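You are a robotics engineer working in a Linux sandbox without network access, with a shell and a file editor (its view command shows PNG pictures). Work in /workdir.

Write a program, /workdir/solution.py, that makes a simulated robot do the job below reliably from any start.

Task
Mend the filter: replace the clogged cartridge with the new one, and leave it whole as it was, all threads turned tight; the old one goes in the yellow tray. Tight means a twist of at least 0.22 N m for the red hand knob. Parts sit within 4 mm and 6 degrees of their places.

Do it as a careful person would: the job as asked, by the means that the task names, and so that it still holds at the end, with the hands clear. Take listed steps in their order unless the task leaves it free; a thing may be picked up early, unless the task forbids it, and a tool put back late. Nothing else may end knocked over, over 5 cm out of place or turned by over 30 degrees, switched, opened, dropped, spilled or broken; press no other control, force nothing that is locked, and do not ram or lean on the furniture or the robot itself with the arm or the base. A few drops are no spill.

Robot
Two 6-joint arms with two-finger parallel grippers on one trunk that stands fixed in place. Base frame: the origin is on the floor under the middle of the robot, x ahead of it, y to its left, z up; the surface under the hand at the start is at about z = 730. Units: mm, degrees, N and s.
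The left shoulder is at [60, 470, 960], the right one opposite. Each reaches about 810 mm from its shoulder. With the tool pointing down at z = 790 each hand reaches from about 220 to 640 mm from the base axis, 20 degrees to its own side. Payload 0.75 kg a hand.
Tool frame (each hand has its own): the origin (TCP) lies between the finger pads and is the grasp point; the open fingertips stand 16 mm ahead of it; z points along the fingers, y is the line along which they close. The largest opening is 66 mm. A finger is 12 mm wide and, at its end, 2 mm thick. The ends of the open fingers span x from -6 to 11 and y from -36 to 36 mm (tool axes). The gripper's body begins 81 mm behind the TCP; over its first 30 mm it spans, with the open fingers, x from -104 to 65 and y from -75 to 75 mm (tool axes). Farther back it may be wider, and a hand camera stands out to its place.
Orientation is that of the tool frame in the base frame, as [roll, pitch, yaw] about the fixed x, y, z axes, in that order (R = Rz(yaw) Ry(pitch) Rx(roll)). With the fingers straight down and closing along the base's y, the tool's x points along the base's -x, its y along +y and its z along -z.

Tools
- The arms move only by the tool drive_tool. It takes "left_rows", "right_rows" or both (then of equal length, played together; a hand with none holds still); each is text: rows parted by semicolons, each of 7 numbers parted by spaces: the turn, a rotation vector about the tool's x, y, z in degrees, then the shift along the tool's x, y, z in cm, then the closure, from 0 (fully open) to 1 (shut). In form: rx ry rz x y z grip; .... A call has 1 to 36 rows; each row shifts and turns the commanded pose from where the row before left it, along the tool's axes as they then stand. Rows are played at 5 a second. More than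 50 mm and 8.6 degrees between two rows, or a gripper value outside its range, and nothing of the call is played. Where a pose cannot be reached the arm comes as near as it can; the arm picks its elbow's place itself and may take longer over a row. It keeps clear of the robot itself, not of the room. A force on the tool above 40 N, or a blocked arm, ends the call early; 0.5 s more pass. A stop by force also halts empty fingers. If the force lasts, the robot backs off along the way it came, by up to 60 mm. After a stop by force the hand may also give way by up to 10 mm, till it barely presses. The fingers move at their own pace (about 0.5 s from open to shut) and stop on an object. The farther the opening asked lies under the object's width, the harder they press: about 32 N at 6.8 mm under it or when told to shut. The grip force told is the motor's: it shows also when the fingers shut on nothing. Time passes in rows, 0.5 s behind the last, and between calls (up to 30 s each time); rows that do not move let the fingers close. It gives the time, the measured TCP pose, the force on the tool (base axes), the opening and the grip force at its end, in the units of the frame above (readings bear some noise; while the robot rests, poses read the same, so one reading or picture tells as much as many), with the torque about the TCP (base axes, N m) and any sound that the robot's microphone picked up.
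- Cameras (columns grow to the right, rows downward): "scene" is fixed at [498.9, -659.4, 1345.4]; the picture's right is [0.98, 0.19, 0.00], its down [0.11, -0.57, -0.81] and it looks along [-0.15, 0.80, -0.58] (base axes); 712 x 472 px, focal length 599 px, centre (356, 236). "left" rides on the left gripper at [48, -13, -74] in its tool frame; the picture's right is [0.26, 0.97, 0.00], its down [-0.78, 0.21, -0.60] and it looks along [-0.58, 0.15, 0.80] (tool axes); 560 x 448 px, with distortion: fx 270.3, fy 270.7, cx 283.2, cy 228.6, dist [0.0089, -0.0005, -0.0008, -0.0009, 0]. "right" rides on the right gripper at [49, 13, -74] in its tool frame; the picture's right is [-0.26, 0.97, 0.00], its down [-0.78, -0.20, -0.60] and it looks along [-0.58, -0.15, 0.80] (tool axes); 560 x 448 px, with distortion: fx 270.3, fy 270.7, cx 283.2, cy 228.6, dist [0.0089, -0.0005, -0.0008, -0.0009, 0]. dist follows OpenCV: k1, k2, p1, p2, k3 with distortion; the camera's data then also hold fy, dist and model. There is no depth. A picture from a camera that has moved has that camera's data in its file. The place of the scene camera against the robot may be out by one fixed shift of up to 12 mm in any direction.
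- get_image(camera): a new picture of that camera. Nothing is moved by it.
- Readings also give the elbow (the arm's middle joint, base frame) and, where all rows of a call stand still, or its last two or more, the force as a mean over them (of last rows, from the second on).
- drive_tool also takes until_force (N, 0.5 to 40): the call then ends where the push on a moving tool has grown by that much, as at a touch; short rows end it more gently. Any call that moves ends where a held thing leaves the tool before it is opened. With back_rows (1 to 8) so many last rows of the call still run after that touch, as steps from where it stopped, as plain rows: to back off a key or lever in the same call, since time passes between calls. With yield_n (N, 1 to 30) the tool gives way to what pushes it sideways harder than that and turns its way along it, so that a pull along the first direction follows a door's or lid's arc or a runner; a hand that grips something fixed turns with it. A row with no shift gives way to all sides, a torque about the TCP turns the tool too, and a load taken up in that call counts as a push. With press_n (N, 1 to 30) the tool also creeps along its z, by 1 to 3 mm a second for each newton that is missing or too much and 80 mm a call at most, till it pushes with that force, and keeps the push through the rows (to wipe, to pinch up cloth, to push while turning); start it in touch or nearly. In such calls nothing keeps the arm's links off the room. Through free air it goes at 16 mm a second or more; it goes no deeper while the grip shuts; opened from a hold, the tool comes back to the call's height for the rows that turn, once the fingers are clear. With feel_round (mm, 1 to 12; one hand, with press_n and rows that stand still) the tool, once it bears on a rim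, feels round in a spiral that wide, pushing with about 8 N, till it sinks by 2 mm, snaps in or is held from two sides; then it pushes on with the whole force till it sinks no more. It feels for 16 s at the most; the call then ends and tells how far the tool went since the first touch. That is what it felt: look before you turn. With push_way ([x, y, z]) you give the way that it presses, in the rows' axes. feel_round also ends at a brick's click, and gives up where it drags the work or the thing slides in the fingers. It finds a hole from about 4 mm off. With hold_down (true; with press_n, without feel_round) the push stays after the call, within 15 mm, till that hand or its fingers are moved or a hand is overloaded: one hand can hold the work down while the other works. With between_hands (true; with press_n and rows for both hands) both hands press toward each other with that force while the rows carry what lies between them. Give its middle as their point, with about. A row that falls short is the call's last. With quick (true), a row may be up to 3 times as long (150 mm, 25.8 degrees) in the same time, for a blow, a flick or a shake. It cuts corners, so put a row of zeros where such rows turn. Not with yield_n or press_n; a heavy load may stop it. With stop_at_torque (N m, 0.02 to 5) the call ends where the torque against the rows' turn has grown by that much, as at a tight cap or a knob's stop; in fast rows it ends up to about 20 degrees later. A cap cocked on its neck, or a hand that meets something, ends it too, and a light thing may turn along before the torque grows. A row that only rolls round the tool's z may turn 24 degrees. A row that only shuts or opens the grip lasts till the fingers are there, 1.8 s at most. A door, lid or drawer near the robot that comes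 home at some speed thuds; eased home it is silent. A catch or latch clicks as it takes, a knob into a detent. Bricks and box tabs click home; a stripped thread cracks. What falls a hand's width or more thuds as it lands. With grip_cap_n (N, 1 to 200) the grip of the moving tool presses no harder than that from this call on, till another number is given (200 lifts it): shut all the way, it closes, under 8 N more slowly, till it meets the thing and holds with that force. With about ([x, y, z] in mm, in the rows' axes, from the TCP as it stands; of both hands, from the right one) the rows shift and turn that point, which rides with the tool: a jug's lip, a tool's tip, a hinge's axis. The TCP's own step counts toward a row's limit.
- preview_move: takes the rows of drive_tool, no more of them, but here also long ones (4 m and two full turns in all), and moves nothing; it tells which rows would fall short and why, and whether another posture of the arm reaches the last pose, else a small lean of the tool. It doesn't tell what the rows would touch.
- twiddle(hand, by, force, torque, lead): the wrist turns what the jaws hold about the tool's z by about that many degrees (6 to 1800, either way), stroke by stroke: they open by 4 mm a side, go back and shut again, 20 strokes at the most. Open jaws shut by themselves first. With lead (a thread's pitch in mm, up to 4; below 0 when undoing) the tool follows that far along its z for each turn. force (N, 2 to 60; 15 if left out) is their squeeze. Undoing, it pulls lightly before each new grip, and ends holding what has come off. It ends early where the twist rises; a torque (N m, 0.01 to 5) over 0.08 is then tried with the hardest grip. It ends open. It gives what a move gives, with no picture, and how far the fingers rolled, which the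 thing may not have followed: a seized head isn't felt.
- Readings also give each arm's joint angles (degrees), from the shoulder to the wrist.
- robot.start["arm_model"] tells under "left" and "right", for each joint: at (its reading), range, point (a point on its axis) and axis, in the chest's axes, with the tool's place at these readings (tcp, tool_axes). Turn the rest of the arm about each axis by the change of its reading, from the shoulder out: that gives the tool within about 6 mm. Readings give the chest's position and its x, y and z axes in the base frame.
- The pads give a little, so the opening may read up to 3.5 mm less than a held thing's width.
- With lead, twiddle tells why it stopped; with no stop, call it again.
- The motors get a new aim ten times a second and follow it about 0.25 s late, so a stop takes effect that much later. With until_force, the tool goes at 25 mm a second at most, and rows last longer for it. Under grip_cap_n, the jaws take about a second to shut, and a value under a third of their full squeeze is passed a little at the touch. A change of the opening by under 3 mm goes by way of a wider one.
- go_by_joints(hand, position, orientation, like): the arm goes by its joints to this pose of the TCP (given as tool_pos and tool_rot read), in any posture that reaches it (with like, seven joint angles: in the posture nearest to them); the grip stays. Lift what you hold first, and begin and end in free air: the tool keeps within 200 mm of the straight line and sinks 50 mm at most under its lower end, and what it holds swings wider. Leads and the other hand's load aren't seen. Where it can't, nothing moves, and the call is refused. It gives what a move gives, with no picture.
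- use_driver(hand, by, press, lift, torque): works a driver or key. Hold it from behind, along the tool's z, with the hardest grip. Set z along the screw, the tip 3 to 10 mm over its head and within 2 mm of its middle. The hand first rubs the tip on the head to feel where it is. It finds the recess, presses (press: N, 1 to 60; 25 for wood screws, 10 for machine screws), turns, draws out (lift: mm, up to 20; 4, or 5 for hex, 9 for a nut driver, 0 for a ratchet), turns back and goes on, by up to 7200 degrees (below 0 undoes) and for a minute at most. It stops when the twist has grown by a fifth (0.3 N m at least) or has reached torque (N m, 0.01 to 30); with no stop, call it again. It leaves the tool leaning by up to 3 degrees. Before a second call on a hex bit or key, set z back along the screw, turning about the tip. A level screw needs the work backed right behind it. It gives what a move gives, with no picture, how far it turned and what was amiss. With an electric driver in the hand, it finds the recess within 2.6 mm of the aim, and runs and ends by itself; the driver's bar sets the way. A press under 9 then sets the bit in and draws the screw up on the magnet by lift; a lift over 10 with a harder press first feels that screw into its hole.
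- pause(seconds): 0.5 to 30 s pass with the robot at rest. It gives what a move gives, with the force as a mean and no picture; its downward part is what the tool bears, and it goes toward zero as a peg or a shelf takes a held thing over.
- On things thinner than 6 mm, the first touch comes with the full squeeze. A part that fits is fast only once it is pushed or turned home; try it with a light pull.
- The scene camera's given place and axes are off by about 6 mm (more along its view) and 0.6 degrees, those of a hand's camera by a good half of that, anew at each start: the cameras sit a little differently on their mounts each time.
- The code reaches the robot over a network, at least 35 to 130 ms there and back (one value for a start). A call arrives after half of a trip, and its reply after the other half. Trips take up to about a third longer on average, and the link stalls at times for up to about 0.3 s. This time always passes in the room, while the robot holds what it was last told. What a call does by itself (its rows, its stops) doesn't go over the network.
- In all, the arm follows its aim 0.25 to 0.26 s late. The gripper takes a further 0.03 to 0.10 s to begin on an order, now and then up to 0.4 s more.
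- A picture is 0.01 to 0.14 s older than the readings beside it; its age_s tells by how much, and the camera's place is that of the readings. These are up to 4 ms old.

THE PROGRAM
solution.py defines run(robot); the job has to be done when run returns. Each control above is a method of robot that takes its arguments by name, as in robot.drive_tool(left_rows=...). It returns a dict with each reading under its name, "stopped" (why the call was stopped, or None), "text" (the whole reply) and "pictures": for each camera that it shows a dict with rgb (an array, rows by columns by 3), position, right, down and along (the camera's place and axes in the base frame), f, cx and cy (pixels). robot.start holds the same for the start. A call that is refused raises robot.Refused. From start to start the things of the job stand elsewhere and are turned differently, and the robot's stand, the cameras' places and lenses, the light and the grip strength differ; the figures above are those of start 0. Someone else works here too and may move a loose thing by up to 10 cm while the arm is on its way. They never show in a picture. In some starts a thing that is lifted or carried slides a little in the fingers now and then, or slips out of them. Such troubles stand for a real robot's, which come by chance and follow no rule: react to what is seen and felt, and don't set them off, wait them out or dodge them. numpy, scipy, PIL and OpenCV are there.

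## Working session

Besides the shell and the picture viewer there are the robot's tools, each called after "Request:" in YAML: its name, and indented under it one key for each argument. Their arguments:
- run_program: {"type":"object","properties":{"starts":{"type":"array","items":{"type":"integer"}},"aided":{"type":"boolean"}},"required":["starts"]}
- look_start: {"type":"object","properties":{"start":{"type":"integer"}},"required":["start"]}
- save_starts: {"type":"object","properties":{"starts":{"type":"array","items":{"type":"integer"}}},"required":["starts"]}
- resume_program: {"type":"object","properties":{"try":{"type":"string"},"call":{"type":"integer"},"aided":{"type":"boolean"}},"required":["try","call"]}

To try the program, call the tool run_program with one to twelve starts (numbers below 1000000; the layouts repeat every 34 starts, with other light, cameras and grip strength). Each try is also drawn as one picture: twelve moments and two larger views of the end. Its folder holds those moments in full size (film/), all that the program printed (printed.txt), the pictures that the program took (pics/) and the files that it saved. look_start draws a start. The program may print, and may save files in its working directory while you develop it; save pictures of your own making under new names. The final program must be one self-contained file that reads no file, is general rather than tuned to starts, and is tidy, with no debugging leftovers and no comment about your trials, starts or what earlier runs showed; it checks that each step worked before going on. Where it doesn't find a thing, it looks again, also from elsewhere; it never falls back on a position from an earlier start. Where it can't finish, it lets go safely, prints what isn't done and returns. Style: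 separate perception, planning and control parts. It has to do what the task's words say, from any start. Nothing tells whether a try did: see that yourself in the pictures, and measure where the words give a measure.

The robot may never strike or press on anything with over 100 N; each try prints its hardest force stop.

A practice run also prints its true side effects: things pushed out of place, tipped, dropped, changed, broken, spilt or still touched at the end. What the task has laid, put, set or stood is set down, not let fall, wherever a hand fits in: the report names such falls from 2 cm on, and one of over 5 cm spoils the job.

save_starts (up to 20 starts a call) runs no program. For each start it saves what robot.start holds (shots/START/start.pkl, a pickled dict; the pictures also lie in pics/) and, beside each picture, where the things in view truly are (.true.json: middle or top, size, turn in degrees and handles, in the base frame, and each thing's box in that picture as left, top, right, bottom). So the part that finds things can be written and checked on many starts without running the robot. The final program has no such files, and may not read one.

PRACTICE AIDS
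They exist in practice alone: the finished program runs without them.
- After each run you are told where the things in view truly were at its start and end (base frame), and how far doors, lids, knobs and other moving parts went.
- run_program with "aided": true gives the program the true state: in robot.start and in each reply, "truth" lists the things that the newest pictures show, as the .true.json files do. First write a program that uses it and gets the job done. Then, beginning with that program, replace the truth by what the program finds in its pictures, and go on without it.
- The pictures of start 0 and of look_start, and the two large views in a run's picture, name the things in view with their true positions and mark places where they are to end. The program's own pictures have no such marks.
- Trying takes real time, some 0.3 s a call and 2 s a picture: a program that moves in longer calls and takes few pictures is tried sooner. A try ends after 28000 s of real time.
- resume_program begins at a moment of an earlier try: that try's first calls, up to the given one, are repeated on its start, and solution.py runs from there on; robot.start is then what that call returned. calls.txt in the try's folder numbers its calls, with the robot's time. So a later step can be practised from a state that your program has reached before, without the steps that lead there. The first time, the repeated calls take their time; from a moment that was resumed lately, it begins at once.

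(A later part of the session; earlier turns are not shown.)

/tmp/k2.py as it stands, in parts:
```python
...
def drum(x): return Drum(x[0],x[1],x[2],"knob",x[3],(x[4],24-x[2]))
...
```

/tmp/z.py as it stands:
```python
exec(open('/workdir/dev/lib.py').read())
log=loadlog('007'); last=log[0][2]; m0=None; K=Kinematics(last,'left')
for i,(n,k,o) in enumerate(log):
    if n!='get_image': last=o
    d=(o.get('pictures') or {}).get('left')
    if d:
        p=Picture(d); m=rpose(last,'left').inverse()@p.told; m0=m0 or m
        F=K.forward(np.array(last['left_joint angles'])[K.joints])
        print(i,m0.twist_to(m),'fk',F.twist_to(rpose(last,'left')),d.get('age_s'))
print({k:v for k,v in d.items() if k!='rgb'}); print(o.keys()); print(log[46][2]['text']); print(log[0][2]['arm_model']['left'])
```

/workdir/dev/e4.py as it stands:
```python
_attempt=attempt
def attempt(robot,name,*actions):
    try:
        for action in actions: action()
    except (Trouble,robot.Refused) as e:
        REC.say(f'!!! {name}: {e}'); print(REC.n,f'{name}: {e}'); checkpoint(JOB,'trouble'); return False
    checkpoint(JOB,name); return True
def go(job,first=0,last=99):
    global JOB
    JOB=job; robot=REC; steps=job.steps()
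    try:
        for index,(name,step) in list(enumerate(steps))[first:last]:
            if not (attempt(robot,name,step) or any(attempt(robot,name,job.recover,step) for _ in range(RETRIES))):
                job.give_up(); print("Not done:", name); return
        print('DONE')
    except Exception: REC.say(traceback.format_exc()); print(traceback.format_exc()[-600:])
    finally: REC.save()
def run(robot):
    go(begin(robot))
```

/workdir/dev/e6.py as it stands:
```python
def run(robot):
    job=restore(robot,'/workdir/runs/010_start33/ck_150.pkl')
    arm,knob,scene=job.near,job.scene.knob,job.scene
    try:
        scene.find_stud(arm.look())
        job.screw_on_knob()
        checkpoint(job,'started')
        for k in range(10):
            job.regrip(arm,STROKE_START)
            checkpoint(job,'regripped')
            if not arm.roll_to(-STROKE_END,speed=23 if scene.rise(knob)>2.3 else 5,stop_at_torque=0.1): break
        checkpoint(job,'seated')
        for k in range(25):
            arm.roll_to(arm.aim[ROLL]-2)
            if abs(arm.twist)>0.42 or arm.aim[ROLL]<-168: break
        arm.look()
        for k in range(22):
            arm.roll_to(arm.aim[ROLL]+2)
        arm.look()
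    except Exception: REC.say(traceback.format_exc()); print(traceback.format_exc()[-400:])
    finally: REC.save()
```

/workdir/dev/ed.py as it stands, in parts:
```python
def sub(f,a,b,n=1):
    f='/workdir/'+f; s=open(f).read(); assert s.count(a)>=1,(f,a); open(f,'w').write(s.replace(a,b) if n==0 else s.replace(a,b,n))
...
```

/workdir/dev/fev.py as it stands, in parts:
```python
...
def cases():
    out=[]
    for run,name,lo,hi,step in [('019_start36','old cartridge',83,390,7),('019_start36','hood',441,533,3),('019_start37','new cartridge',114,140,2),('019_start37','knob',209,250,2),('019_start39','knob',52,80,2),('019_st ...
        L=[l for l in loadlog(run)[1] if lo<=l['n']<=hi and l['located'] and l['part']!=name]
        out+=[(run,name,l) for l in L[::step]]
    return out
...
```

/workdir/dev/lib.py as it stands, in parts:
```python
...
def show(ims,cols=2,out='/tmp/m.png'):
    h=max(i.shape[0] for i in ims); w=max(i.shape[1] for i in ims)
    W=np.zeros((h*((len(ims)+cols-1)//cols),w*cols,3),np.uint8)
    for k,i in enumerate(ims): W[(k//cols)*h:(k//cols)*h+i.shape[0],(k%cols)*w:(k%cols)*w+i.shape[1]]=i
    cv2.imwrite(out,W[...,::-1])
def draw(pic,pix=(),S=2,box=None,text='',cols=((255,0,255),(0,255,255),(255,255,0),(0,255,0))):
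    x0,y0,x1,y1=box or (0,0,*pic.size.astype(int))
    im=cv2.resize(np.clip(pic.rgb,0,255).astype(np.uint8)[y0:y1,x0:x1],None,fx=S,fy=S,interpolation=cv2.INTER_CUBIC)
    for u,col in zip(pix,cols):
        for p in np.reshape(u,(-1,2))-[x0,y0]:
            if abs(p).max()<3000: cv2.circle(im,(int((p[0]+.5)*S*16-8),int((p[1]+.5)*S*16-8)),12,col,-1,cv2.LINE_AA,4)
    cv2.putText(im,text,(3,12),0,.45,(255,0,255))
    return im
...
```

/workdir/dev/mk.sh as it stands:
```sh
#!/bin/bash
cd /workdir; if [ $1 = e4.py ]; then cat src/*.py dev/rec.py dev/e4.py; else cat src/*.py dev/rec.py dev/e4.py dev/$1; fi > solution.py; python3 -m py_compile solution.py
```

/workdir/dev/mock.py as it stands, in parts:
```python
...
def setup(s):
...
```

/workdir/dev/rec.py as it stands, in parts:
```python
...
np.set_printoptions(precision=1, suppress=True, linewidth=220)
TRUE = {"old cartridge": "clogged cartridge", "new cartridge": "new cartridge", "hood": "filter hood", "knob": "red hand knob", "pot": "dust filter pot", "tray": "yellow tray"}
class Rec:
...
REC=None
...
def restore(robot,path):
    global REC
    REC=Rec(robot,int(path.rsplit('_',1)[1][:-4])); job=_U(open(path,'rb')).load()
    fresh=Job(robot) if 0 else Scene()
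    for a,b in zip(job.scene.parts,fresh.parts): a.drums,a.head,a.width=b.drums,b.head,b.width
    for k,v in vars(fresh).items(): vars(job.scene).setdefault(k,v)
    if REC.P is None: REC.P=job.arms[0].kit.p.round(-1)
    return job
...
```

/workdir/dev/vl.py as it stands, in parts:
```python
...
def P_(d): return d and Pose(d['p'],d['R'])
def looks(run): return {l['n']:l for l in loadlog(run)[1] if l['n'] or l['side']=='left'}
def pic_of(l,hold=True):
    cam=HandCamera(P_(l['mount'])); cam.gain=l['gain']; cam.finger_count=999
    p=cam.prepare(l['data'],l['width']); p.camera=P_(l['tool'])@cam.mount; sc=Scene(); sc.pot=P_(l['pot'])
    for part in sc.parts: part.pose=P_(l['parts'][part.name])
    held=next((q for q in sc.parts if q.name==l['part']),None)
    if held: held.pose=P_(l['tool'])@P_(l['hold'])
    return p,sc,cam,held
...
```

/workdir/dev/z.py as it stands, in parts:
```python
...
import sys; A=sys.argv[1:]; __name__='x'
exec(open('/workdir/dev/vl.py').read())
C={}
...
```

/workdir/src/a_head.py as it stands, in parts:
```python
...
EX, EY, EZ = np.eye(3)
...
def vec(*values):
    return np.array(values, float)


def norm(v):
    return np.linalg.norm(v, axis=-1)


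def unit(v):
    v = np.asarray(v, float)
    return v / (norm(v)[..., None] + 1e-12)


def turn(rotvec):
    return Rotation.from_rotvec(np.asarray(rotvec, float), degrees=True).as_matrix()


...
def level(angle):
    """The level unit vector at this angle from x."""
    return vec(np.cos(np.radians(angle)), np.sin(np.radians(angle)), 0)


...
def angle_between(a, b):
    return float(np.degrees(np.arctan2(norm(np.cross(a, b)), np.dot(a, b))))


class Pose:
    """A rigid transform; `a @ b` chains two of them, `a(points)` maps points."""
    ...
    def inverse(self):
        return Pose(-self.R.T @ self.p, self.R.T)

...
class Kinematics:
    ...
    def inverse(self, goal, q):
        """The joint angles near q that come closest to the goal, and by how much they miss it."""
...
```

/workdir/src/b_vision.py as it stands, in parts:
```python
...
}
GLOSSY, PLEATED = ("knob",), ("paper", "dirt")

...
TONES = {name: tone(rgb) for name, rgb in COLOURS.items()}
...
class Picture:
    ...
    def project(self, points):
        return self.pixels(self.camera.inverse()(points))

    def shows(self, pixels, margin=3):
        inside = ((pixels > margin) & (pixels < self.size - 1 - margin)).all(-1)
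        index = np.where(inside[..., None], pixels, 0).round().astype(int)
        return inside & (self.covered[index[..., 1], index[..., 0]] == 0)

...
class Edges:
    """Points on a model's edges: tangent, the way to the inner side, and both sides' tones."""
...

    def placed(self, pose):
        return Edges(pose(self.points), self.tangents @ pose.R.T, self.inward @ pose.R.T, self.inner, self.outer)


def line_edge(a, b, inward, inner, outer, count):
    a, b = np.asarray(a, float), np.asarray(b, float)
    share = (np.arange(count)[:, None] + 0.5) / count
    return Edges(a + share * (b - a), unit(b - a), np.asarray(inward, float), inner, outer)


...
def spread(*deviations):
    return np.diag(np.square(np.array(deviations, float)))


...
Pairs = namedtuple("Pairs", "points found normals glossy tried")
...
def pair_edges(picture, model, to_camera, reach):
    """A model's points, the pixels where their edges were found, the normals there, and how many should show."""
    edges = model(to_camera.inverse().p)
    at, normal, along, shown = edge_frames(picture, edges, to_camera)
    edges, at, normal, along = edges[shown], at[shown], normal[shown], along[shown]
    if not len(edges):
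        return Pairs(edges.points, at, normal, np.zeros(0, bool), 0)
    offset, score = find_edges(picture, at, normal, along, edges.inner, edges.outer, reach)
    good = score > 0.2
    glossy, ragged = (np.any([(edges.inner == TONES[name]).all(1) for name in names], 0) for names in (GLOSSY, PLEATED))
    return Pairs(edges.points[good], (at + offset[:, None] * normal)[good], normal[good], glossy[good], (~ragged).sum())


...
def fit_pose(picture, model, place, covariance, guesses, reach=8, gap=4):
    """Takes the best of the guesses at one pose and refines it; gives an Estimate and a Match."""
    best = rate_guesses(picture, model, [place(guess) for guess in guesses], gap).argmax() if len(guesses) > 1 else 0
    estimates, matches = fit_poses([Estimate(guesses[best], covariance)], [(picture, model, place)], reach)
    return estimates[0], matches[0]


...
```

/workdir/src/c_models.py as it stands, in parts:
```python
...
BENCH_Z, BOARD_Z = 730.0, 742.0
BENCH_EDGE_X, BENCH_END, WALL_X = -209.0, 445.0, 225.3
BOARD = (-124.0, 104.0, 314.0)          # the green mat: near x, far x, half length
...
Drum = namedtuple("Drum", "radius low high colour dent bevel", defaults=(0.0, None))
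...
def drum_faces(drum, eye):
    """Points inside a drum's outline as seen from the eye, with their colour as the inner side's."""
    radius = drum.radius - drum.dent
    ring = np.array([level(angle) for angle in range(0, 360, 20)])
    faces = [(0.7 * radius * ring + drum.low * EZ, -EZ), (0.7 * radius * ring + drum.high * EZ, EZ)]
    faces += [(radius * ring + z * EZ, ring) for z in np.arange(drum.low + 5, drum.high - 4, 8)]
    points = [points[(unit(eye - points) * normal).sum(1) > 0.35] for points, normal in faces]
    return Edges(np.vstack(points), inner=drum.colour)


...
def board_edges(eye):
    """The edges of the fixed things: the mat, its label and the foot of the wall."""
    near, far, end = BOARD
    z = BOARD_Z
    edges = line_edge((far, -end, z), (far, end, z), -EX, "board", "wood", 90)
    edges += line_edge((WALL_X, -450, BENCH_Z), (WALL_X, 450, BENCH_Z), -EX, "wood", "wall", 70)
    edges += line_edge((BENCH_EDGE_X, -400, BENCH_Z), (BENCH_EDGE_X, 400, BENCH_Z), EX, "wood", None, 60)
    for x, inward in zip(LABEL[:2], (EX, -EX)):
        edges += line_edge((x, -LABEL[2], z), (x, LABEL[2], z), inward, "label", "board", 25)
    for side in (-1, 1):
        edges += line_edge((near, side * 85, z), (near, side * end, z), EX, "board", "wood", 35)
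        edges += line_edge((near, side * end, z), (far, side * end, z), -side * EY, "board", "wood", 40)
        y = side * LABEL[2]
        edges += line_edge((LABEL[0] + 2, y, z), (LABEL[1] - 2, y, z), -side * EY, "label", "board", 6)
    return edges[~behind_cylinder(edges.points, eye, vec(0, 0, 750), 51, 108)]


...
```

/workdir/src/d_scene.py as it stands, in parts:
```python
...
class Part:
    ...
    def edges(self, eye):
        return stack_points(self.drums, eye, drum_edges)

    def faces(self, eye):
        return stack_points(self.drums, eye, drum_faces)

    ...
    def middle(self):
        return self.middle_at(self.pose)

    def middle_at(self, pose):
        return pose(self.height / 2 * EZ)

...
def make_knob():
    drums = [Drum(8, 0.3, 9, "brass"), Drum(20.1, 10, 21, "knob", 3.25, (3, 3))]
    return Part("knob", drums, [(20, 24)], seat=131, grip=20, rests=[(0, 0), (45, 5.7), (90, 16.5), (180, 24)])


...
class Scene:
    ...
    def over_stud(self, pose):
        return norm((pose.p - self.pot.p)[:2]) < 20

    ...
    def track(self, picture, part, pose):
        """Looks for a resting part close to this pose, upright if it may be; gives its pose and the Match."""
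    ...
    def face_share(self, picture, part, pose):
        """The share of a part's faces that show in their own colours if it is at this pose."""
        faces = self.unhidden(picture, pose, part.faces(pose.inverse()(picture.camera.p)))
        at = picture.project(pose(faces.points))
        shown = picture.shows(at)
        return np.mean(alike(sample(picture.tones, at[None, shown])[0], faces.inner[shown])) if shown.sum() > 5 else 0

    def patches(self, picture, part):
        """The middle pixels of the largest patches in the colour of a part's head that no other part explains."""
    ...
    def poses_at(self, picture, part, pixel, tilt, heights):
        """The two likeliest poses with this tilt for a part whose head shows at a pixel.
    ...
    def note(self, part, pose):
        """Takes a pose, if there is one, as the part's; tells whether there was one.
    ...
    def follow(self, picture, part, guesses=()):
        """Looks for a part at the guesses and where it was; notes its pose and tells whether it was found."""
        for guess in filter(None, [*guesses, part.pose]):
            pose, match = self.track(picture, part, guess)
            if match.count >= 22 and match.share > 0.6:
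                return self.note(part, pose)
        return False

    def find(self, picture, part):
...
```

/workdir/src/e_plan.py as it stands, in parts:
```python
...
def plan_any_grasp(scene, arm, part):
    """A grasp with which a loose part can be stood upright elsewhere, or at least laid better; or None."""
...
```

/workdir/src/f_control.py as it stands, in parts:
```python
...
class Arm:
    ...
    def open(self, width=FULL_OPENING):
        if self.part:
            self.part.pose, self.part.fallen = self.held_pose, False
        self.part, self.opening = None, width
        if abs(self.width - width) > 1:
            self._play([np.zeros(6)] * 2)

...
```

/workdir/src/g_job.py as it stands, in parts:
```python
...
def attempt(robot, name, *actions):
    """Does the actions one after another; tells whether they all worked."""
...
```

View /tmp/m.png

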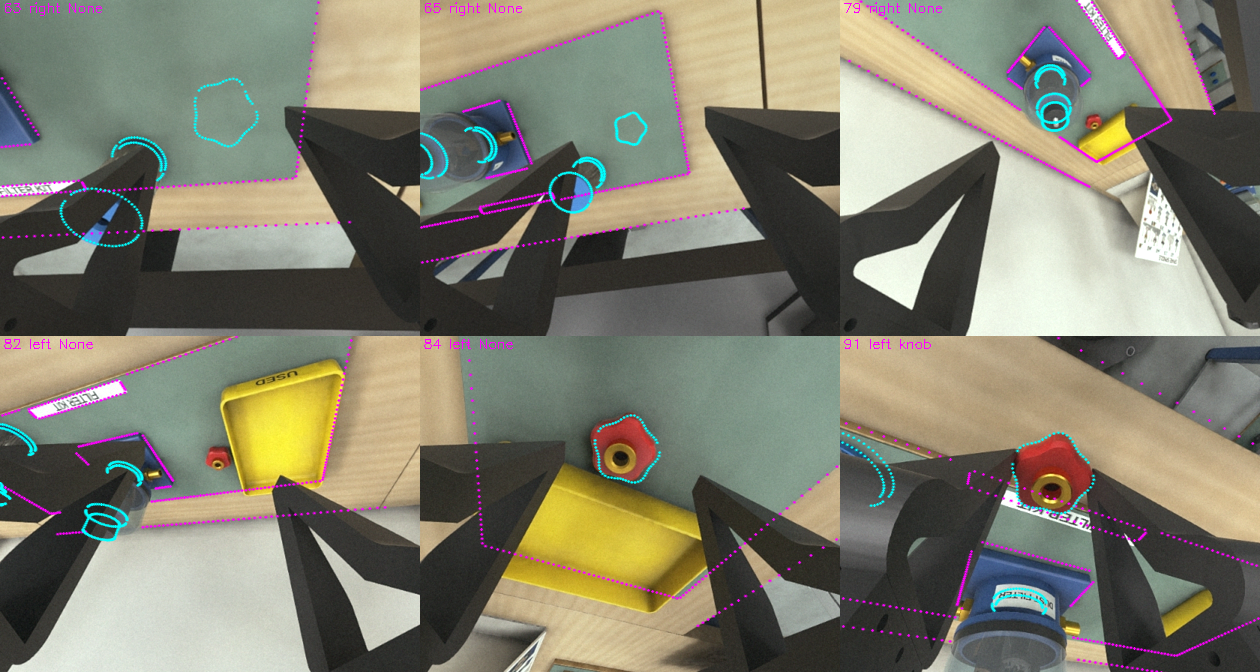

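```bash
cd /workdir; cat dev/lib.py dev/mock.py dev/mc.py dev/mcrun.sh dev/ck.py | cut -c1-260
```

```text
import glob,pickle,sys
for _f in sorted(glob.glob('/workdir/src/*.py')): exec(open(_f).read())
np.set_printoptions(precision=2, suppress=True, linewidth=220)
def loadlog(run): return pickle.load(open(sorted(glob.glob(f'/workdir/runs/{run}*/log.pkl'),key=len)[0],'rb'))
def rpose(o,h): return Pose(o[h+'_tool_pos'],Rotation.from_euler('xyz',o[h+'_tool_rot'],degrees=True).as_matrix())
def show(ims,cols=2,out='/tmp/m.png'):
    h=max(i.shape[0] for i in ims); w=max(i.shape[1] for i in ims)
    W=np.zeros((h*((len(ims)+cols-1)//cols),w*cols,3),np.uint8)
    for k,i in enumerate(ims): W[(k//cols)*h:(k//cols)*h+i.shape[0],(k%cols)*w:(k%cols)*w+i.shape[1]]=i
    cv2.imwrite(out,W[...,::-1])
def draw(pic,pix=(),S=2,box=None,text='',cols=((255,0,255),(0,255,255),(255,255,0),(0,255,0))):
    x0,y0,x1,y1=box or (0,0,*pic.size.astype(int))
    im=cv2.resize(np.clip(pic.rgb,0,255).astype(np.uint8)[y0:y1,x0:x1],None,fx=S,fy=S,interpolation=cv2.INTER_CUBIC)
    for u,col in zip(pix,cols):
        for p in np.reshape(u,(-1,2))-[x0,y0]:
            if abs(p).max()<3000: cv2.circle(im,(int((p[0]+.5)*S*16-8),int((p[1]+.5)*S*16-8)),12,col,-1,cv2.LINE_AA,4)
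    cv2.putText(im,text,(3,12),0,.45,(255,0,255))
    return im
def joints_trace(log,h,lo=0,hi=999):
    st=log[0][2]; K=Kinematics(st,h); c=rpose(st,h); qp=K.rest; up=K.rest; out=[]
    for i,(n,k,o) in enumerate(log):
        if n!='drive_tool' or h+'_rows' not in k: continue
        for r in k[h+'_rows'].split(';'):
            r=np.array(r.split(),float); c=c@Pose(r[3:6]*10,turn(r[:3]))
        q,_=K.inverse(rpose(o,h),np.array(o[h+'_joint angles'])[K.joints]); u,_=K.inverse(c,q)
        pose,ax,pt=K._chain(q); tau=np.cross(ax,pose.p-pt)@np.array(o[h+'_force'])/1000+ax@np.array(o[h+'_torque'])
        if lo<=i<=hi: out.append((i,u-up,q-qp,u-q,tau,q))
        qp,up=q,u
    return out
"""planning-only check of the job on all layouts: the arms teleport, vision is the truth"""
exec(open('/workdir/dev/lib.py').read())
import json,time
class R: pass
class Pic: located=True
def _play(self,steps,**o):
    self.joints=self.aim.copy(); self.read=self.kinematics.forward(self.joints)
    self.width=2*self.part.head.radius-1 if self.part else self.opening; self.rows=getattr(self,'rows',0)+len(steps)+3; return True
Arm._play=_play
JOINT_SAG*=0; JOINT_SLACK*=0
Arm.look=lambda self,data=None: Pic()
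def _grip(self,part):
    self.opening=2*part.head.radius-12; self.part=part; self.hold=self.pose.inverse()@part.pose; self.width=2*part.head.radius-1; return True
Arm.grip=_grip
def _find(self,p,part):
    if part.fitted: part.pose=Pose(self.on_stud(part.seat).p,part.pose.R)
    return True
Scene.find=Scene.follow=_find
Job.search=lambda self,part,p: None
Scene.find_tray=lambda self,p: True
Job.unscrew=lambda self,arm: None
Job.comes_free=lambda self,arm: False
Job.run_down=lambda self,arm: None
Scene.find_pot=lambda self,p: True
Scene.find_stud=lambda self,p: self.on_stud(0)
def _st(self,arm):
    self.bring_over_stud(arm); self.thread_on(arm,0*EZ,1); arm.roll_to(-STROKE_END); arm.move(aligned(arm.pose,arm.hold,self.scene.on_stud(arm.part.seat))); arm.part.fitted=True
Job.start_thread=_st
OUT=[]
_sd=Job.set_down
def sd(self,arm,place,*a,**k):
    p=plan_reach(self.scene,arm,arm.part,place,arm.hold,hover_height(arm.part)); OUT.append(f"{arm.side[0]}:{arm.part.name[:3]}->({place.p[0]:.0f},{place.p[1]:.0f}){'' if place.axis[2]>.9 else 't%.0f'%angle_between(place.axis,EZ)}c{p.cost if p else -1:.0f}"+(f
Job.set_down=sd
_pk=Job.pick
def pk(self,arm,part,plan):
    OUT.append(f"{arm.side[0]}^{part.name[:3]}{np.degrees(np.arctan2(plan.hold.axis[0],-plan.hold.axis[2])):.0f} c{plan.cost:.0f}"+(f" lean{np.degrees(np.arctan2(plan.hold.axis[0],-plan.hold.axis[2])):.0f} yz{plan.pose.R[2,1]:.2f} q{arm.solve(plan.pose)[0][3:]
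Job.pick=pk
def setup(s):
    r=R(); r.start=st=pickle.load(open(f'/workdir/shots/{s}/start.pkl','rb')); T={}
    for c in ('scene','left','right'):
        for t in json.load(open(f'/workdir/shots/{s}/pics/000_{c}.true.json'))['things']:
            if 'centre' in t: T[t['name']]=t
    P=vec(*T['filter kit board']['centre'][:2],0)+(10,0,0); j=Job(r); n=T['new cartridge']
    for a in j.arms: a.kit=Pose(P)
    j.scene.stand=STAND_EDGE-P
    Rn=turn((n['yaw']+90)*EZ)@turn(n['tilt']*EY)
    if n['tilt'] and Rn[:2,2]@(vec(*n['centre'])-P)[:2]<0: Rn=Rn@UPSIDE_DOWN
    j.scene.new.pose=Pose(vec(*n['centre'])-P-Rn@(42.5*EZ),Rn)
    j.near=min(j.arms,key=lambda a:norm(to_shoulder(a,0*EZ))+20*(a.side=='left'))
    return j,P
if __name__=='__main__':
  for s in [int(a) for a in sys.argv[1:]] or range(34):
    j,P=setup(s); OUT.clear(); t0=time.time()
    try:
        for name,step in j.steps()[1:]: step()
    except Trouble as e: OUT.append(f'!!! {name}: {e}')
    print(s,P[:2],j.near.side,*OUT,f'{time.time()-t0:.1f}s rows',sum(getattr(a,'rows',0) for a in j.arms),flush=True)
"""planning-only Monte Carlo of slips: the arms teleport, vision is the truth"""
exec(open('/workdir/dev/mock.py').read().split("if __name__")[0].replace("self.width=2*self.part.head.radius-1 if self.part else 66*(1-self.closure)","self.width=2*self.part.head.radius-1 if self.part else self.opening"))
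import copy,traceback
def rest_pose(rng,scene,part,at):
    for _ in range(200):
        if part is scene.knob: tilt=rng.choice([0,45,90,180],p=[.2,.25,.4,.15]); d=rng.exponential(40)
        elif part is scene.hood: tilt=rng.choice([0,90],p=[.8,.2]); d=rng.exponential(20)
        else: tilt=rng.choice([0,90],p=[.25,.75]); d=rng.exponential(80 if tilt else 20)
        R=turn(rng.uniform(0,360)*EZ)@turn(tilt*EY)@turn(rng.uniform(-36,36)*EZ*(part is scene.knob))
        mid=at*(1,1,0)+d*level(rng.uniform(0,360)); pose=Pose(mid-R[:,2]*(1,1,0)*part.height/2,R)
        pts=pose(outline_points(part)); fl=scene.floor(pts)
        low=pts[pts[:,2]<pts[:,2].min()+3]
        if len(set(scene.floor(low)))>1 or (tilt and fl.max()>scene.floor(low)[0]+5): continue
        pose=pose.shifted((scene.floor(low)[0]+dict(part.rests)[tilt])*EZ); pts=pose(outline_points(part))
        if mid[0]<BENCH_EDGE_X+10 or abs(mid[1])>430: continue
        pts[:,2]=np.maximum(pts[:,2],fl+3)
        if clearance(scene,pts,part)>0.5: return pose,tilt
    return None,None
_travel=Arm.travel
def travel(self,goal):
    if self.part:
        S['n']-=1
        if S['n']==0:
            path=route(self.scene,self,goal); q=path[S['rng'].integers(len(path))]; part=self.part
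            pose,tilt=rest_pose(S['rng'],self.scene,part,(self.pose_at(q)@self.hold).p)
            if pose:
                self.aim=self.joints=q; self.part=None; part.pose=pose; part.fitted=False
                S['what']=f"{part.name} tilt{tilt} mid{part.middle.round()[:2]} hd{bearing(pose.axis):.0f}"; OUT.append('SLIP')
                raise Slipped('slip')
    _travel(self,goal)
Arm.travel=travel
def trial(seed):
    global S
    rng=np.random.default_rng(seed); s=seed%34; S=dict(rng=rng,n=rng.integers(1,9),what=None); j,P=setup(s); OUT.clear()
    msgs=[]
    def att(*acts):
        try:
            for a in acts: a()
            return True
        except Trouble as e: msgs.append(str(e)); return False
    for name,step in j.steps()[1:]:
        if not (att(step) or any(att(j.recover,step) for _ in range(2))): return j,P,f'FAIL {name}: {msgs[-1]}'
    return j,P,'ok'
if __name__=='__main__':
    seeds=range(*map(int,sys.argv[1].split(':'))) if ':' in sys.argv[1] else map(int,sys.argv[1:])
    for seed in seeds:
        t0=time.time()
        try: j,P,res=trial(seed)
        except Exception: res='CRASH '+traceback.format_exc()[-300:]
        if S['what']: print(seed,P[:2],j.near.side,S['what'],'|',res,'|',' '.join(o.split(' c')[0].split('q[')[0] for o in OUT[OUT.index('SLIP')+1:][:6]),f'{time.time()-t0:.0f}s',flush=True)
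#!/bin/bash
cd /workdir; export OMP_NUM_THREADS=1 OPENBLAS_NUM_THREADS=1
timeout 570 python3 dev/mc.py $1:$2:2 > /tmp/mc0.txt 2>&1 &
timeout 570 python3 dev/mc.py $(($1+1)):$2:2 > /tmp/mc1.txt 2>&1; wait
cat /tmp/mc[01].txt | sed -E 's/.* (left|right) ([a-z]+)( cartridge)? (tilt[0-9]+).*\| (ok|FAIL|CRASH).*/\2 \4 \5/' | sort | uniq -c | tr -s ' ' | tr '\n' ';'; echo
grep -h -v '| ok' /tmp/mc[01].txt | sort -k5,6 | cut -c1-200
exec(open('/workdir/dev/lib.py').read())
class _U(pickle.Unpickler):
    def persistent_load(s,i): return None if i=='robot' else globals()[i[4:]]
def load_ck(path): return _U(open('/workdir/runs/'+path,'rb')).load()
```

```bash
cd /workdir; cp -r src dev/src_v8; sed -i 's/self.thread_on(arm,0\*EZ,1)/self.thread_on(arm,0*EZ,1,8)/' dev/mock.py; cat > /tmp/flip.py <<'E'
__name__='x'
exec(open('/workdir/dev/vl.py').read())
def faces2(drum, eye):
    radius = drum.radius - drum.dent
    ring = np.array([level(angle) for angle in range(0, 360, 20)])
    disc = ring*radius*np.resize([0.75,0.35],18)[:,None] if drum.dent else 0.7*radius*ring
    faces = [(disc + drum.low * EZ, -EZ), (disc + drum.high * EZ, EZ)]
    faces += [(radius * ring + z * EZ, ring) for z in np.arange(drum.low + 5, drum.high - 4, 8)]
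    points = [points[(unit(eye - points) * normal).sum(1) > 0.35] for points, normal in faces]
    return Edges(np.vstack(points), inner=drum.colour)
res={0:[],180:[]}
for run in ['021_start43','021_start38','021_start42','021_start64','021_start35','020_start39','016_start11','016_start23']:
    for n,l in looks(run).items():
        t=l['truth'].get('red hand knob')
        if not t or l['part'] or l['P'] is None or t['tilt'] not in (0,180): continue
        p,sc,cam,held=pic_of(l); k=sc.knob
        if norm(k.middle-(vec(*t['centre'])-l['P']))>10 or not p.shows(p.project(k.middle[None]))[0]: continue
        d=norm(k.middle-p.camera.p)
        if d>200: continue
        fl=k.pose@Pose((k.head.low+k.head.high)*EZ,np.diag([1.,-1,-1]))
        a=[sc.face_share(p,k,x) for x in (k.pose,fl)]
        old=drum_faces; globals()['drum_faces']=faces2
        b=[sc.face_share(p,k,x) for x in (k.pose,fl)]; globals()['drum_faces']=old
        res[t['tilt']].append((*a,*b))
for t,r in res.items():
    r=np.array(r); print(t,len(r)); print(np.percentile(r,[0,5,50,95,100],axis=0)); print('diff',np.percentile(r[:,1]-r[:,0],[0,5,50,95,100]),np.percentile(r[:,3]-r[:,2],[0,5,50,95,100]))
l=looks('021_start43')[82]; p,sc,cam,_=pic_of(l); k=sc.knob
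print(sc.patches(p,k))
for px in sc.patches(p,k)[:1]:
  for tilt,h in k.rests:
    for g in sc.poses_at(p,k,px,tilt,[h]):
        pose,m=sc.track(p,k,g); print(tilt,k.middle_at(pose),angle_between(pose.axis,EZ),m.count,m.tried,sc.face_share(p,k,pose))
E
python3 /tmp/flip.py; python3 dev/z.py 2>&1 | tail -1; head -5 dev/z.py
```

```text
0 157
[[0.52 0.32 0.48 0.25]
 [1.   0.42 1.   0.25]
 [1.   0.45 1.   0.31]
 [1.   0.49 1.   0.38]
 [1.   1.   1.   1.  ]]
diff [-0.6  -0.58 -0.55 -0.5   0.  ] [-0.75 -0.75 -0.67 -0.62  0.  ]
180 149
[[0.39 0.34 0.33 0.35]
 [0.63 0.69 0.33 0.6 ]
 [0.67 0.94 0.39 0.96]
 [1.   0.97 0.5  0.96]
 [1.   0.97 0.5  1.  ]]
diff [-0.34 -0.31  0.27  0.3   0.32] [0.01 0.1  0.57 0.63 0.67]
[array([290.2 , 159.14])]
0 [  4.22 160.42 753.88] 0.0041794421577138925 39 60 0.7391304347826086
45 [  0.84 164.28 760.13] 39.43660224695436 17 67 0.5833333333333334
45 [ -1.09 157.08 758.99] 38.73789410394376 20 60 0.56
90 [ -3.16 176.31 758.23] 85.93273204216213 14 101 0.7142857142857143
90 [  4.48 161.04 761.23] 81.4871474213585 27 60 0.6666666666666666
180 [ 10.36 158.08 754.86] 175.27146508585514 62 127 0.7894736842105263
IndexError: list index out of range
"""zoom: z.py scale x0 y0 x1 y1 cols run:n[:p] ..."""
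import sys; A=sys.argv[1:]; __name__='x'
exec(open('/workdir/dev/vl.py').read())
C={}
ims=[]
```

```bash
cd /workdir; cat > /tmp/flip2.py <<'E'
__name__='x'
exec(open('/workdir/dev/vl.py').read())
L=looks('021_start43'); ims=[]
for n in (79,82,84,87,95,98,101,109,111,113,91,105):
    l=L[n]; p,sc,cam,held=pic_of(l); k=sc.knob; t=l['truth']['red hand knob']
    if n==79: k.pose=P_(L[84]['parts']['knob'])
    if n==82: k.pose=P_(L[84]['parts']['knob'])
    fl=k.pose@Pose((k.head.low+k.head.high)*EZ,np.diag([1.,-1,-1])); fl.p[2]=t['centre'][2]+12 if not held else fl.p[2]
    pose,m=sc.track(p,k,fl)
    e=k.edges(pose.inverse()(p.camera.p)); 
    pr=pair_edges(p,lambda eye:k.edges(eye),p.camera.inverse()@pose,2)
    print(n,int(norm(pose.p-p.camera.p)),k.middle_at(pose),vec(*t['centre'])-l['P'],'%.0f'%angle_between(pose.axis,EZ),m.count,m.tried,'%.2f'%m.share,'glossy',pr.glossy.sum(),(e.inner==TONES['knob']).all(1).sum(),'brass',(~pr.glossy).sum(),'%.2f'%sc.face_share(p,k,pose))
    c=p.project(k.middle_at(pose)[None])[0].astype(int); r=int(270*30/norm(pose.p-p.camera.p)); 
    ims.append(cv2.resize(draw(p,[p.project(pose(e.points))],S=max(1,round(120/r)),box=(max(0,c[0]-r),max(0,c[1]-r),c[0]+r,c[1]+r)),(220,220)))
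show(ims,6)
E
python3 /tmp/flip2.py
```

```text
79 503 [ 10.82 160.96 753.49] [ 10. 158. 754.] 175 63 125 0.50 glossy 49 55 brass 57 0.95
82 304 [  8.54 159.21 756.45] [ 10. 158. 754.] 177 62 127 0.49 glossy 47 56 brass 67 0.84
84 114 [ 13.02 157.16 756.99] [ 10. 158. 754.] 177 87 132 0.66 glossy 60 60 brass 72 0.81
87 89 [ 12.76 157.39 757.64] [ 10. 158. 754.] 177 81 132 0.61 glossy 57 60 brass 55 0.81
95 126 [-162.84  -29.57  739.75] [-164.  -29.  742.] 175 80 132 0.61 glossy 59 60 brass 72 0.81
98 118 [-163.    -29.74  739.77] [-164.  -29.  742.] 175 86 132 0.65 glossy 57 60 brass 72 0.78
101 94 [-163.01  -29.61  740.43] [-164.  -29.  742.] 177 85 132 0.64 glossy 58 60 brass 65 0.79
109 125 [  18.7  -130.1   753.88] [  19. -129.  754.] 177 88 132 0.67 glossy 58 60 brass 67 0.94
111 120 [  18.83 -129.76  753.94] [  19. -129.  754.] 177 87 132 0.66 glossy 60 60 brass 70 0.97
113 88 [  18.81 -129.34  754.74] [  19. -129.  754.] 177 86 132 0.65 glossy 58 60 brass 52 0.97
91 89 [-156.71  -28.91  782.9 ] [-162.  -28.  782.] 176 82 122 0.67 glossy 48 60 brass 63 0.76
105 91 [  18.45 -127.84  799.66] [  19. -128.  799.] 177 92 123 0.75 glossy 51 60 brass 60 0.91
```

View /tmp/m.png

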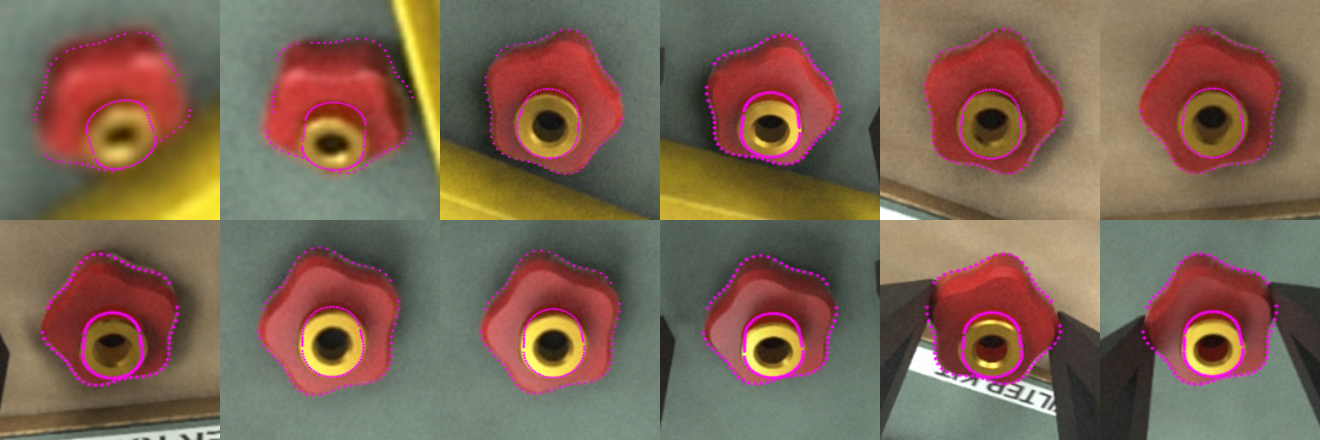

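```bash
cd /workdir; cat > /tmp/flip3.py <<'E'
__name__='x'
exec(open('/workdir/dev/vl.py').read())
L=looks('021_start43'); D=[]
for n in (84,87,95,98,101,109,113,91,105):
    l=L[n]; p,sc,cam,held=pic_of(l); k=sc.knob
    fl=k.pose@Pose((k.head.low+k.head.high)*EZ,np.diag([1.,-1,-1])); D.append((p,sc,k,sc.track(p,k,fl)[0]))
for r,lo,hi,bev in [(r,lo,hi,bev) for r in (8,8.4,8.8) for lo in (0,0.5,1.5) for hi in (9,10) for bev in [None]]:
    o=[]
    for p,sc,k,pose in D:
        k.drums[0]=Drum(r,lo,hi,'brass')
        e,m=fit_pose(p,k.edges,p.camera.inverse().__matmul__,spread(6,6,10,6,6,4),[pose],5)
        o.append((m.count,m.tried,m.share,angle_between(e.pose.axis,EZ)))
    print(r,lo,hi,np.mean(o,0),'%.2f'%np.min(o,0)[2])
E
python3 /tmp/flip3.py
```

```text
8 0 9 [ 85.44 129.89   0.66 177.25] 0.62
8 0 10 [ 82.67 129.89   0.64 177.47] 0.58
8 0.5 9 [ 85.   130.     0.65 175.99] 0.62
8 0.5 10 [ 83.89 129.89   0.65 176.3 ] 0.60
8 1.5 9 [ 84.56 117.89   0.72 173.01] 0.65
8 1.5 10 [ 82.11 129.78   0.63 173.53] 0.58
8.4 0 9 [ 87.11 130.     0.67 178.91] 0.57
8.4 0 10 [ 85.89 130.     0.66 178.95] 0.57
8.4 0.5 9 [ 86.89 129.89   0.67 177.8 ] 0.61
8.4 0.5 10 [ 85.67 129.89   0.66 177.83] 0.59
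8.4 1.5 9 [ 81.11 118.11   0.69 175.03] 0.57
8.4 1.5 10 [ 85.89 130.11   0.66 175.41] 0.58
8.8 0 9 [ 86.67 129.89   0.67 178.76] 0.60
8.8 0 10 [ 86.11 129.89   0.66 178.74] 0.60
8.8 0.5 9 [ 88.44 129.89   0.68 178.99] 0.63
8.8 0.5 10 [ 86.89 129.89   0.67 179.03] 0.61
8.8 1.5 9 [ 80.89 118.     0.69 176.99] 0.58
8.8 1.5 10 [ 88.89 130.     0.68 177.01] 0.58
```

```bash
cd /workdir; python3 - <<'E'
exec(open('/workdir/dev/ed.py').read())
sub('src/b_vision.py','''    glossy, ragged = (np.any([(edges.inner == TONES[name]).all(1) for name in names], 0) for names in (GLOSSY, PLEATED))
    return Pairs(edges.points[good], (at + offset[:, None] * normal)[good], normal[good], glossy[good], (~ragged).sum())
''','''    found, tried = at + offset[:, None] * normal, (1 - edges.within(PLEATED) - edges.within(MIRRORING) / 2).sum()
    return Pairs(edges.points[good], found[good], normal[good], edges.within(GLOSSY)[good], tried)
''')
sub('src/b_vision.py','''GLOSSY, PLEATED = ("knob",), ("paper", "dirt")''','''GLOSSY, MIRRORING, PLEATED = ("knob",), ("brass",), ("paper", "dirt")''')
sub('src/b_vision.py','''    def placed(self, pose):
''','''    def within(self, colours):
        """Which points have one of these colours on their inner side."""
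        return np.any([(self.inner == TONES[name]).all(1) for name in colours], 0)

    def placed(self, pose):
''')
sub('src/c_models.py','''    faces = [(0.7 * radius * ring + drum.low * EZ, -EZ), (0.7 * radius * ring + drum.high * EZ, EZ)]
''','''    disc = radius * ring * np.resize((0.75, 0.35) if drum.dent else 0.7, (len(ring), 1))
    faces = [(disc + drum.low * EZ, -EZ), (disc + drum.high * EZ, EZ)]
''')
sub('src/d_scene.py','Drum(8, 0.3, 9, "brass")','Drum(8.6, 0.4, 9, "brass")')
sub('src/d_scene.py','''                return self.note(part, pose)
        return False
''','''                return self.note(part, self.right_way_up(picture, part, pose))
        return False

    def right_way_up(self, picture, part, pose):
        """The knob has much the same outline either way up; gives the pose whose colours agree with the picture."""
        if part is not self.knob or self.over_stud(pose):
            return pose
        over = pose @ Pose((part.head.low + part.head.high) * EZ, turn(180 * EX))
        return over if self.face_share(picture, part, over) > self.face_share(picture, part, pose) + 0.25 else pose
''')
sub('src/c_models.py','BENCH_EDGE_X, BENCH_END, WALL_X = -209.0, 445.0, 225.3','BENCH_EDGE_X, BENCH_BACK_X, BENCH_END, WALL_X = -209.0, 225.3, 445.0, 229.0')
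sub('src/c_models.py','line_edge((WALL_X, -450, BENCH_Z), (WALL_X, 450, BENCH_Z), -EX, "wood", "wall", 70)','line_edge((BENCH_BACK_X, -450, BENCH_Z), (BENCH_BACK_X, 450, BENCH_Z), -EX, "wood", "wall", 70)')
E
cat > /tmp/w.py <<'E'
exec(open('/workdir/dev/mock.py').read().split("if __name__")[0])
for s in (0,2,4,8,9,10,21,32):
    j,P=setup(s); sc=j.scene; part=sc.new; row=[]
    for y in range(-400,401,100):
        R=turn(90*EZ)@turn(90*EY); part.pose=Pose(vec(202,y,757)-R[:,2]*42.5,R); o=''
        for a in j.arms:
            p=plan_any_grasp(sc,a,part); o+=f'{a.side[0]}{p.cost:.0f}' if p else ''
        row.append(o or '-')
    print(s,P[:2],*row,flush=True)
E
time python3 /tmp/w.py
```

```text
0 [ 470. -100.] r522 r532 r544 r673 r718 - - l676 l519Traceback (most recent call last):
  File "/tmp/w.py", line 3, in <module>
    j,P=setup(s); sc=j.scene; part=sc.new; row=[]
        ~~~~~^^^
  File "<string>", line 39, in setup
TypeError: 'numpy.ndarray' object is not callable

real	0m13.210s
user	0m13.348s
sys	0m0.036s
```

```bash
cd /workdir; sed -i 's/R=turn/Q=turn/; s/-R\[:,2\]\*42.5,R)/-Q[:,2]*42.5,Q)/' /tmp/w.py; time python3 /tmp/w.py
```

```text
0 [ 470. -100.] r522 r532 r544 r673 r718 - - l676 l519
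2 [420.  50.] r522 r544 r662 r713 l675 l675 l683 l682 l518
4 [420. -50.] r521 r522 r544 r670 r713 l676 l685 l678 l682
8 [470.  50.] r533 r656 r693 - - l676 l684 l518 l519
9 [420.   0.] r522 r533 r656 r688 - l671 l684 l682 l518
10 [420. 100.] r533 r656 r688 - l679 l672 l682 l517 l518
21 [470. 100.] r544 r673 r718 - l681 l676 l684 l519 l519
32 [420. 150.] r544 r662 r713 - l685 l677 l682 l518 l518
real	1m44.319s
user	1m44.347s
sys	0m0.104s
```

```bash
cd /workdir; tail -n 12 dev/e5.py dev/e6.py dev/e7.py | cut -c1-220; ls runs/021_start43/ck* runs/021_start44/ck*; tail -3 runs/021_start44/calls.txt | cut -c1-200
```

```text
==> dev/e5.py <==
def run(robot):
    job=restore(robot,'/workdir/runs/009_start33/ck_94.pkl')
    job.scene.knob.drums=make_knob().drums; job.scene.knob.head=job.scene.knob.drums[-1]
    try: do_steps(job,4)
    except Exception: REC.say(traceback.format_exc()); print(traceback.format_exc()[-400:])
    finally: REC.save()

==> dev/e6.py <==
            checkpoint(job,'regripped')
            if not arm.roll_to(-STROKE_END,speed=23 if scene.rise(knob)>2.3 else 5,stop_at_torque=0.1): break
        checkpoint(job,'seated')
        for k in range(25):
            arm.roll_to(arm.aim[ROLL]-2)
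            if abs(arm.twist)>0.42 or arm.aim[ROLL]<-168: break
        arm.look()
        for k in range(22):
            arm.roll_to(arm.aim[ROLL]+2)
        arm.look()
    except Exception: REC.say(traceback.format_exc()); print(traceback.format_exc()[-400:])
    finally: REC.save()

==> dev/e7.py <==
def run(robot):
    import glob
    t=robot.start['t']; want=robot.start['right_tool_pos']
    for path in CKS:
        job=restore(robot,path)
        if all(norm(a.read.p-vec(*robot.start[a.side+'_tool_pos']))<0.7 for a in job.arms): break
    else: print('no checkpoint fits'); return
    print(path); go(job,FIRST)
CKS=['/workdir/runs/015_start9/ck_162.pkl','/workdir/runs/015_start12/ck_157.pkl','/workdir/runs/015_start6/ck_%d.pkl']
FIRST=7
runs/021_start43/ck_181.pkl
runs/021_start43/ck_184.pkl
runs/021_start43/ck_196.pkl
runs/021_start43/ck_227.pkl
runs/021_start43/ck_243.pkl
runs/021_start43/ck_261.pkl
runs/021_start43/ck_3.pkl
runs/021_start43/ck_357.pkl
runs/021_start43/ck_456.pkl
runs/021_start43/ck_557.pkl
runs/021_start43/ck_59.pkl
runs/021_start43/ck_658.pkl
runs/021_start43/ck_762.pkl
runs/021_start43/ck_764.pkl
runs/021_start43/ck_766.pkl
runs/021_start44/ck_101.pkl
runs/021_start44/ck_119.pkl
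runs/021_start44/ck_129.pkl
runs/021_start44/ck_137.pkl
runs/021_start44/ck_140.pkl
runs/021_start44/ck_143.pkl
runs/021_start44/ck_146.pkl
runs/021_start44/ck_148.pkl
runs/021_start44/ck_150.pkl
runs/021_start44/ck_3.pkl
runs/021_start44/ck_37.pkl
runs/021_start44/ck_94.pkl
148 307.7 s drive_tool
149 310.6 s drive_tool
150 310.7 s get_image
```

```bash
cd /workdir; cat > dev/e9.py <<'E'
def run(robot):
    for line in open('/workdir/dev/resume.txt'):
        path,first=line.split()[:2]
        job=restore(robot,'/workdir/runs/'+path)
        if all(norm(a.read.p-vec(*robot.start[a.side+'_tool_pos']))<1.0 for a in job.arms): break
    else: print('no checkpoint fits'); return
    print(path); global JOB; JOB=job
    if 'r' in line.split()[2:]: attempt(REC,'recover',job.recover)
    go(job,int(first),int(line.split()[3]) if len(line.split())>3 else 99)
E
cat > dev/resume.txt <<'E'
021_start43/ck_59.pkl 2 r 3
021_start44/ck_137.pkl 4 r 5
E
dev/mk.sh e9.py
```

```text
(no output)
```

Request:
resume_program:
  try: "021_start43"
  call: 59
  aided: true

```text
start 43: the program ran to its end; ended at 123 s after 0 calls; force stops 0; side effects: none; picture: runs/022_start43/film.png
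truly, at the start (base frame, mm): new cartridge middle [330.0, -152.0, 784.0], turned -132.0 degrees; filter hood middle [420.0, 0.0, 834.0], turned -90.0 degrees; red hand knob middle [420.0, 0.0, 885.0], turned -90.0 degrees; clogged cartridge middle [420.0, 0.0, 804.0], turned -90.0 degrees; yellow tray top [420.0, 245.0, 746.0], turned -90.0 degrees; dust filter pot middle [420.0, 0.0, 813.0], turned -90.0 degrees; filter kit board middle [410.0, 0.0, 736.0], turned -90.0 degrees; yellow tray middle [420.0, 245.0, 757.0], turned -90.0 degrees
truly, at the end (base frame, mm): new cartridge middle [330.0, -152.0, 784.0], turned -132.0 degrees; filter hood middle [420.0, 0.0, 834.0], turned -90.0 degrees; red hand knob middle [430.0, 158.0, 754.0], turned 148.0 degrees; clogged cartridge middle [420.0, 0.0, 804.0], turned -90.0 degrees; yellow tray top [420.0, 245.0, 746.0], turned -90.0 degrees; dust filter pot middle [420.0, 0.0, 813.0], turned -90.0 degrees; filter kit board middle [410.0, 0.0, 736.0], turned -90.0 degrees; yellow tray middle [420.0, 245.0, 757.0], turned -90.0 degrees; spindle leaflet middle [524.0, 730.0, 863.0], turned -90.0 degrees
no checkpoint fits
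```

Request:
resume_program:
  try: "021_start44"
  call: 137
  aided: true

```text
start 44: the program ran to its end; ended at 282 s after 0 calls; force stops 0; side effects: filter old was dropped, not set down; picture: runs/023_start44/film.png
truly, at the start (base frame, mm): new cartridge middle [602.0, -150.0, 756.0], turned 96.0 degrees; filter hood middle [420.0, 100.0, 834.0], turned -90.0 degrees; red hand knob middle [420.0, 100.0, 885.0], turned -90.0 degrees; clogged cartridge middle [420.0, 100.0, 804.0], turned -90.0 degrees; yellow tray top [420.0, 345.0, 746.0], turned -90.0 degrees; yellow tray middle [420.0, 345.0, 757.0], turned -90.0 degrees; dust filter pot middle [420.0, 100.0, 813.0], turned -90.0 degrees; filter kit board middle [410.0, 100.0, 736.0], turned -90.0 degrees
truly, at the end (base frame, mm): new cartridge middle [332.0, -22.0, 784.0], turned 118.0 degrees; filter hood middle [342.0, 220.0, 780.0], turned -58.0 degrees; red hand knob middle [455.0, 222.0, 757.0], turned -8.0 degrees; clogged cartridge middle [621.0, 184.0, 757.0], turned 2.0 degrees; yellow tray top [420.0, 345.0, 746.0], turned -90.0 degrees; dust filter pot middle [420.0, 100.0, 813.0], turned -90.0 degrees; filter kit board middle [410.0, 100.0, 736.0], turned -90.0 degrees; yellow tray middle [420.0, 345.0, 757.0], turned -90.0 degrees; blue mailer left lid wing middle [290.0, -725.0, 731.0], turned to 0.0 degrees (shut 90.0, open 0.0); blue mailer left back ear middle [202.0, -715.0, 731.0], turned to 0.0 degrees (shut 90.0, open 0.0)
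truly, parts that move: blue mailer left lid wing turns from 90 (shut) to 0 (open) degrees: 0 at the start, 0 to 0 on the way, 0 at the end; blue mailer left back ear turns from 90 (shut) to 0 (open) degrees: 0 at the start, 0 to 0 on the way, 0 at the end
no checkpoint fits
```

```bash
cd /workdir; sed -i "s/if all(norm(a.read.p-vec(\*robot.start\[a.side+'_tool_pos'\]))<1.0 for a in job.arms): break/d=[norm(a.read.p-vec(*robot.start[a.side+'_tool_pos'])) for a in job.arms]; print(d)\n        if min(d)<2.5 and max(d)<25: break/" dev/e9.py; dev/mk.sh e9.py
```

```text
(no output)
```

Request:
resume_program:
  try: "021_start43"
  call: 59
  aided: true

```text
start 43: the program ran to its end; ended at 275 s after 75 calls; force stops 1, the hardest at 56 N; side effects: none; picture: runs/024_start43/film.png
truly, at the start (base frame, mm): new cartridge middle [330.0, -152.0, 784.0], turned -132.0 degrees; filter hood middle [420.0, 0.0, 834.0], turned -90.0 degrees; red hand knob middle [420.0, 0.0, 885.0], turned -90.0 degrees; clogged cartridge middle [420.0, 0.0, 804.0], turned -90.0 degrees; yellow tray top [420.0, 245.0, 746.0], turned -90.0 degrees; dust filter pot middle [420.0, 0.0, 813.0], turned -90.0 degrees; filter kit board middle [410.0, 0.0, 736.0], turned -90.0 degrees; yellow tray middle [420.0, 245.0, 757.0], turned -90.0 degrees
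truly, at the end (base frame, mm): new cartridge middle [330.0, -152.0, 784.0], turned -132.0 degrees; filter hood middle [420.0, 0.0, 834.0], turned -90.0 degrees; red hand knob middle [382.0, -248.0, 754.0], turned 134.0 degrees; clogged cartridge middle [420.0, 0.0, 804.0], turned -90.0 degrees; yellow tray top [420.0, 247.0, 746.0], turned -90.0 degrees; dust filter pot middle [420.0, 0.0, 813.0], turned -90.0 degrees; filter kit board middle [410.0, 0.0, 736.0], turned -90.0 degrees; yellow tray middle [420.0, 247.0, 757.0], turned -90.0 degrees
truly, parts that move: blue mailer left inner wall turns from 90 (shut) to 0 (open) degrees: 0 at the start, 0 to 0 on the way, 0 at the end; blue mailer left outer wall turns from 90 (shut) to 0 (open) degrees: -0 at the start, -0 to -0 on the way, -0 at the end; blue mailer left lid wing turns from 90 (shut) to 0 (open) degrees: 0 at the start, 0 to 0 on the way, 0 at the end
[np.float64(1.1575836902790844), np.float64(0.17320508075687788)]
021_start43/ck_59.pkl
DONE
```

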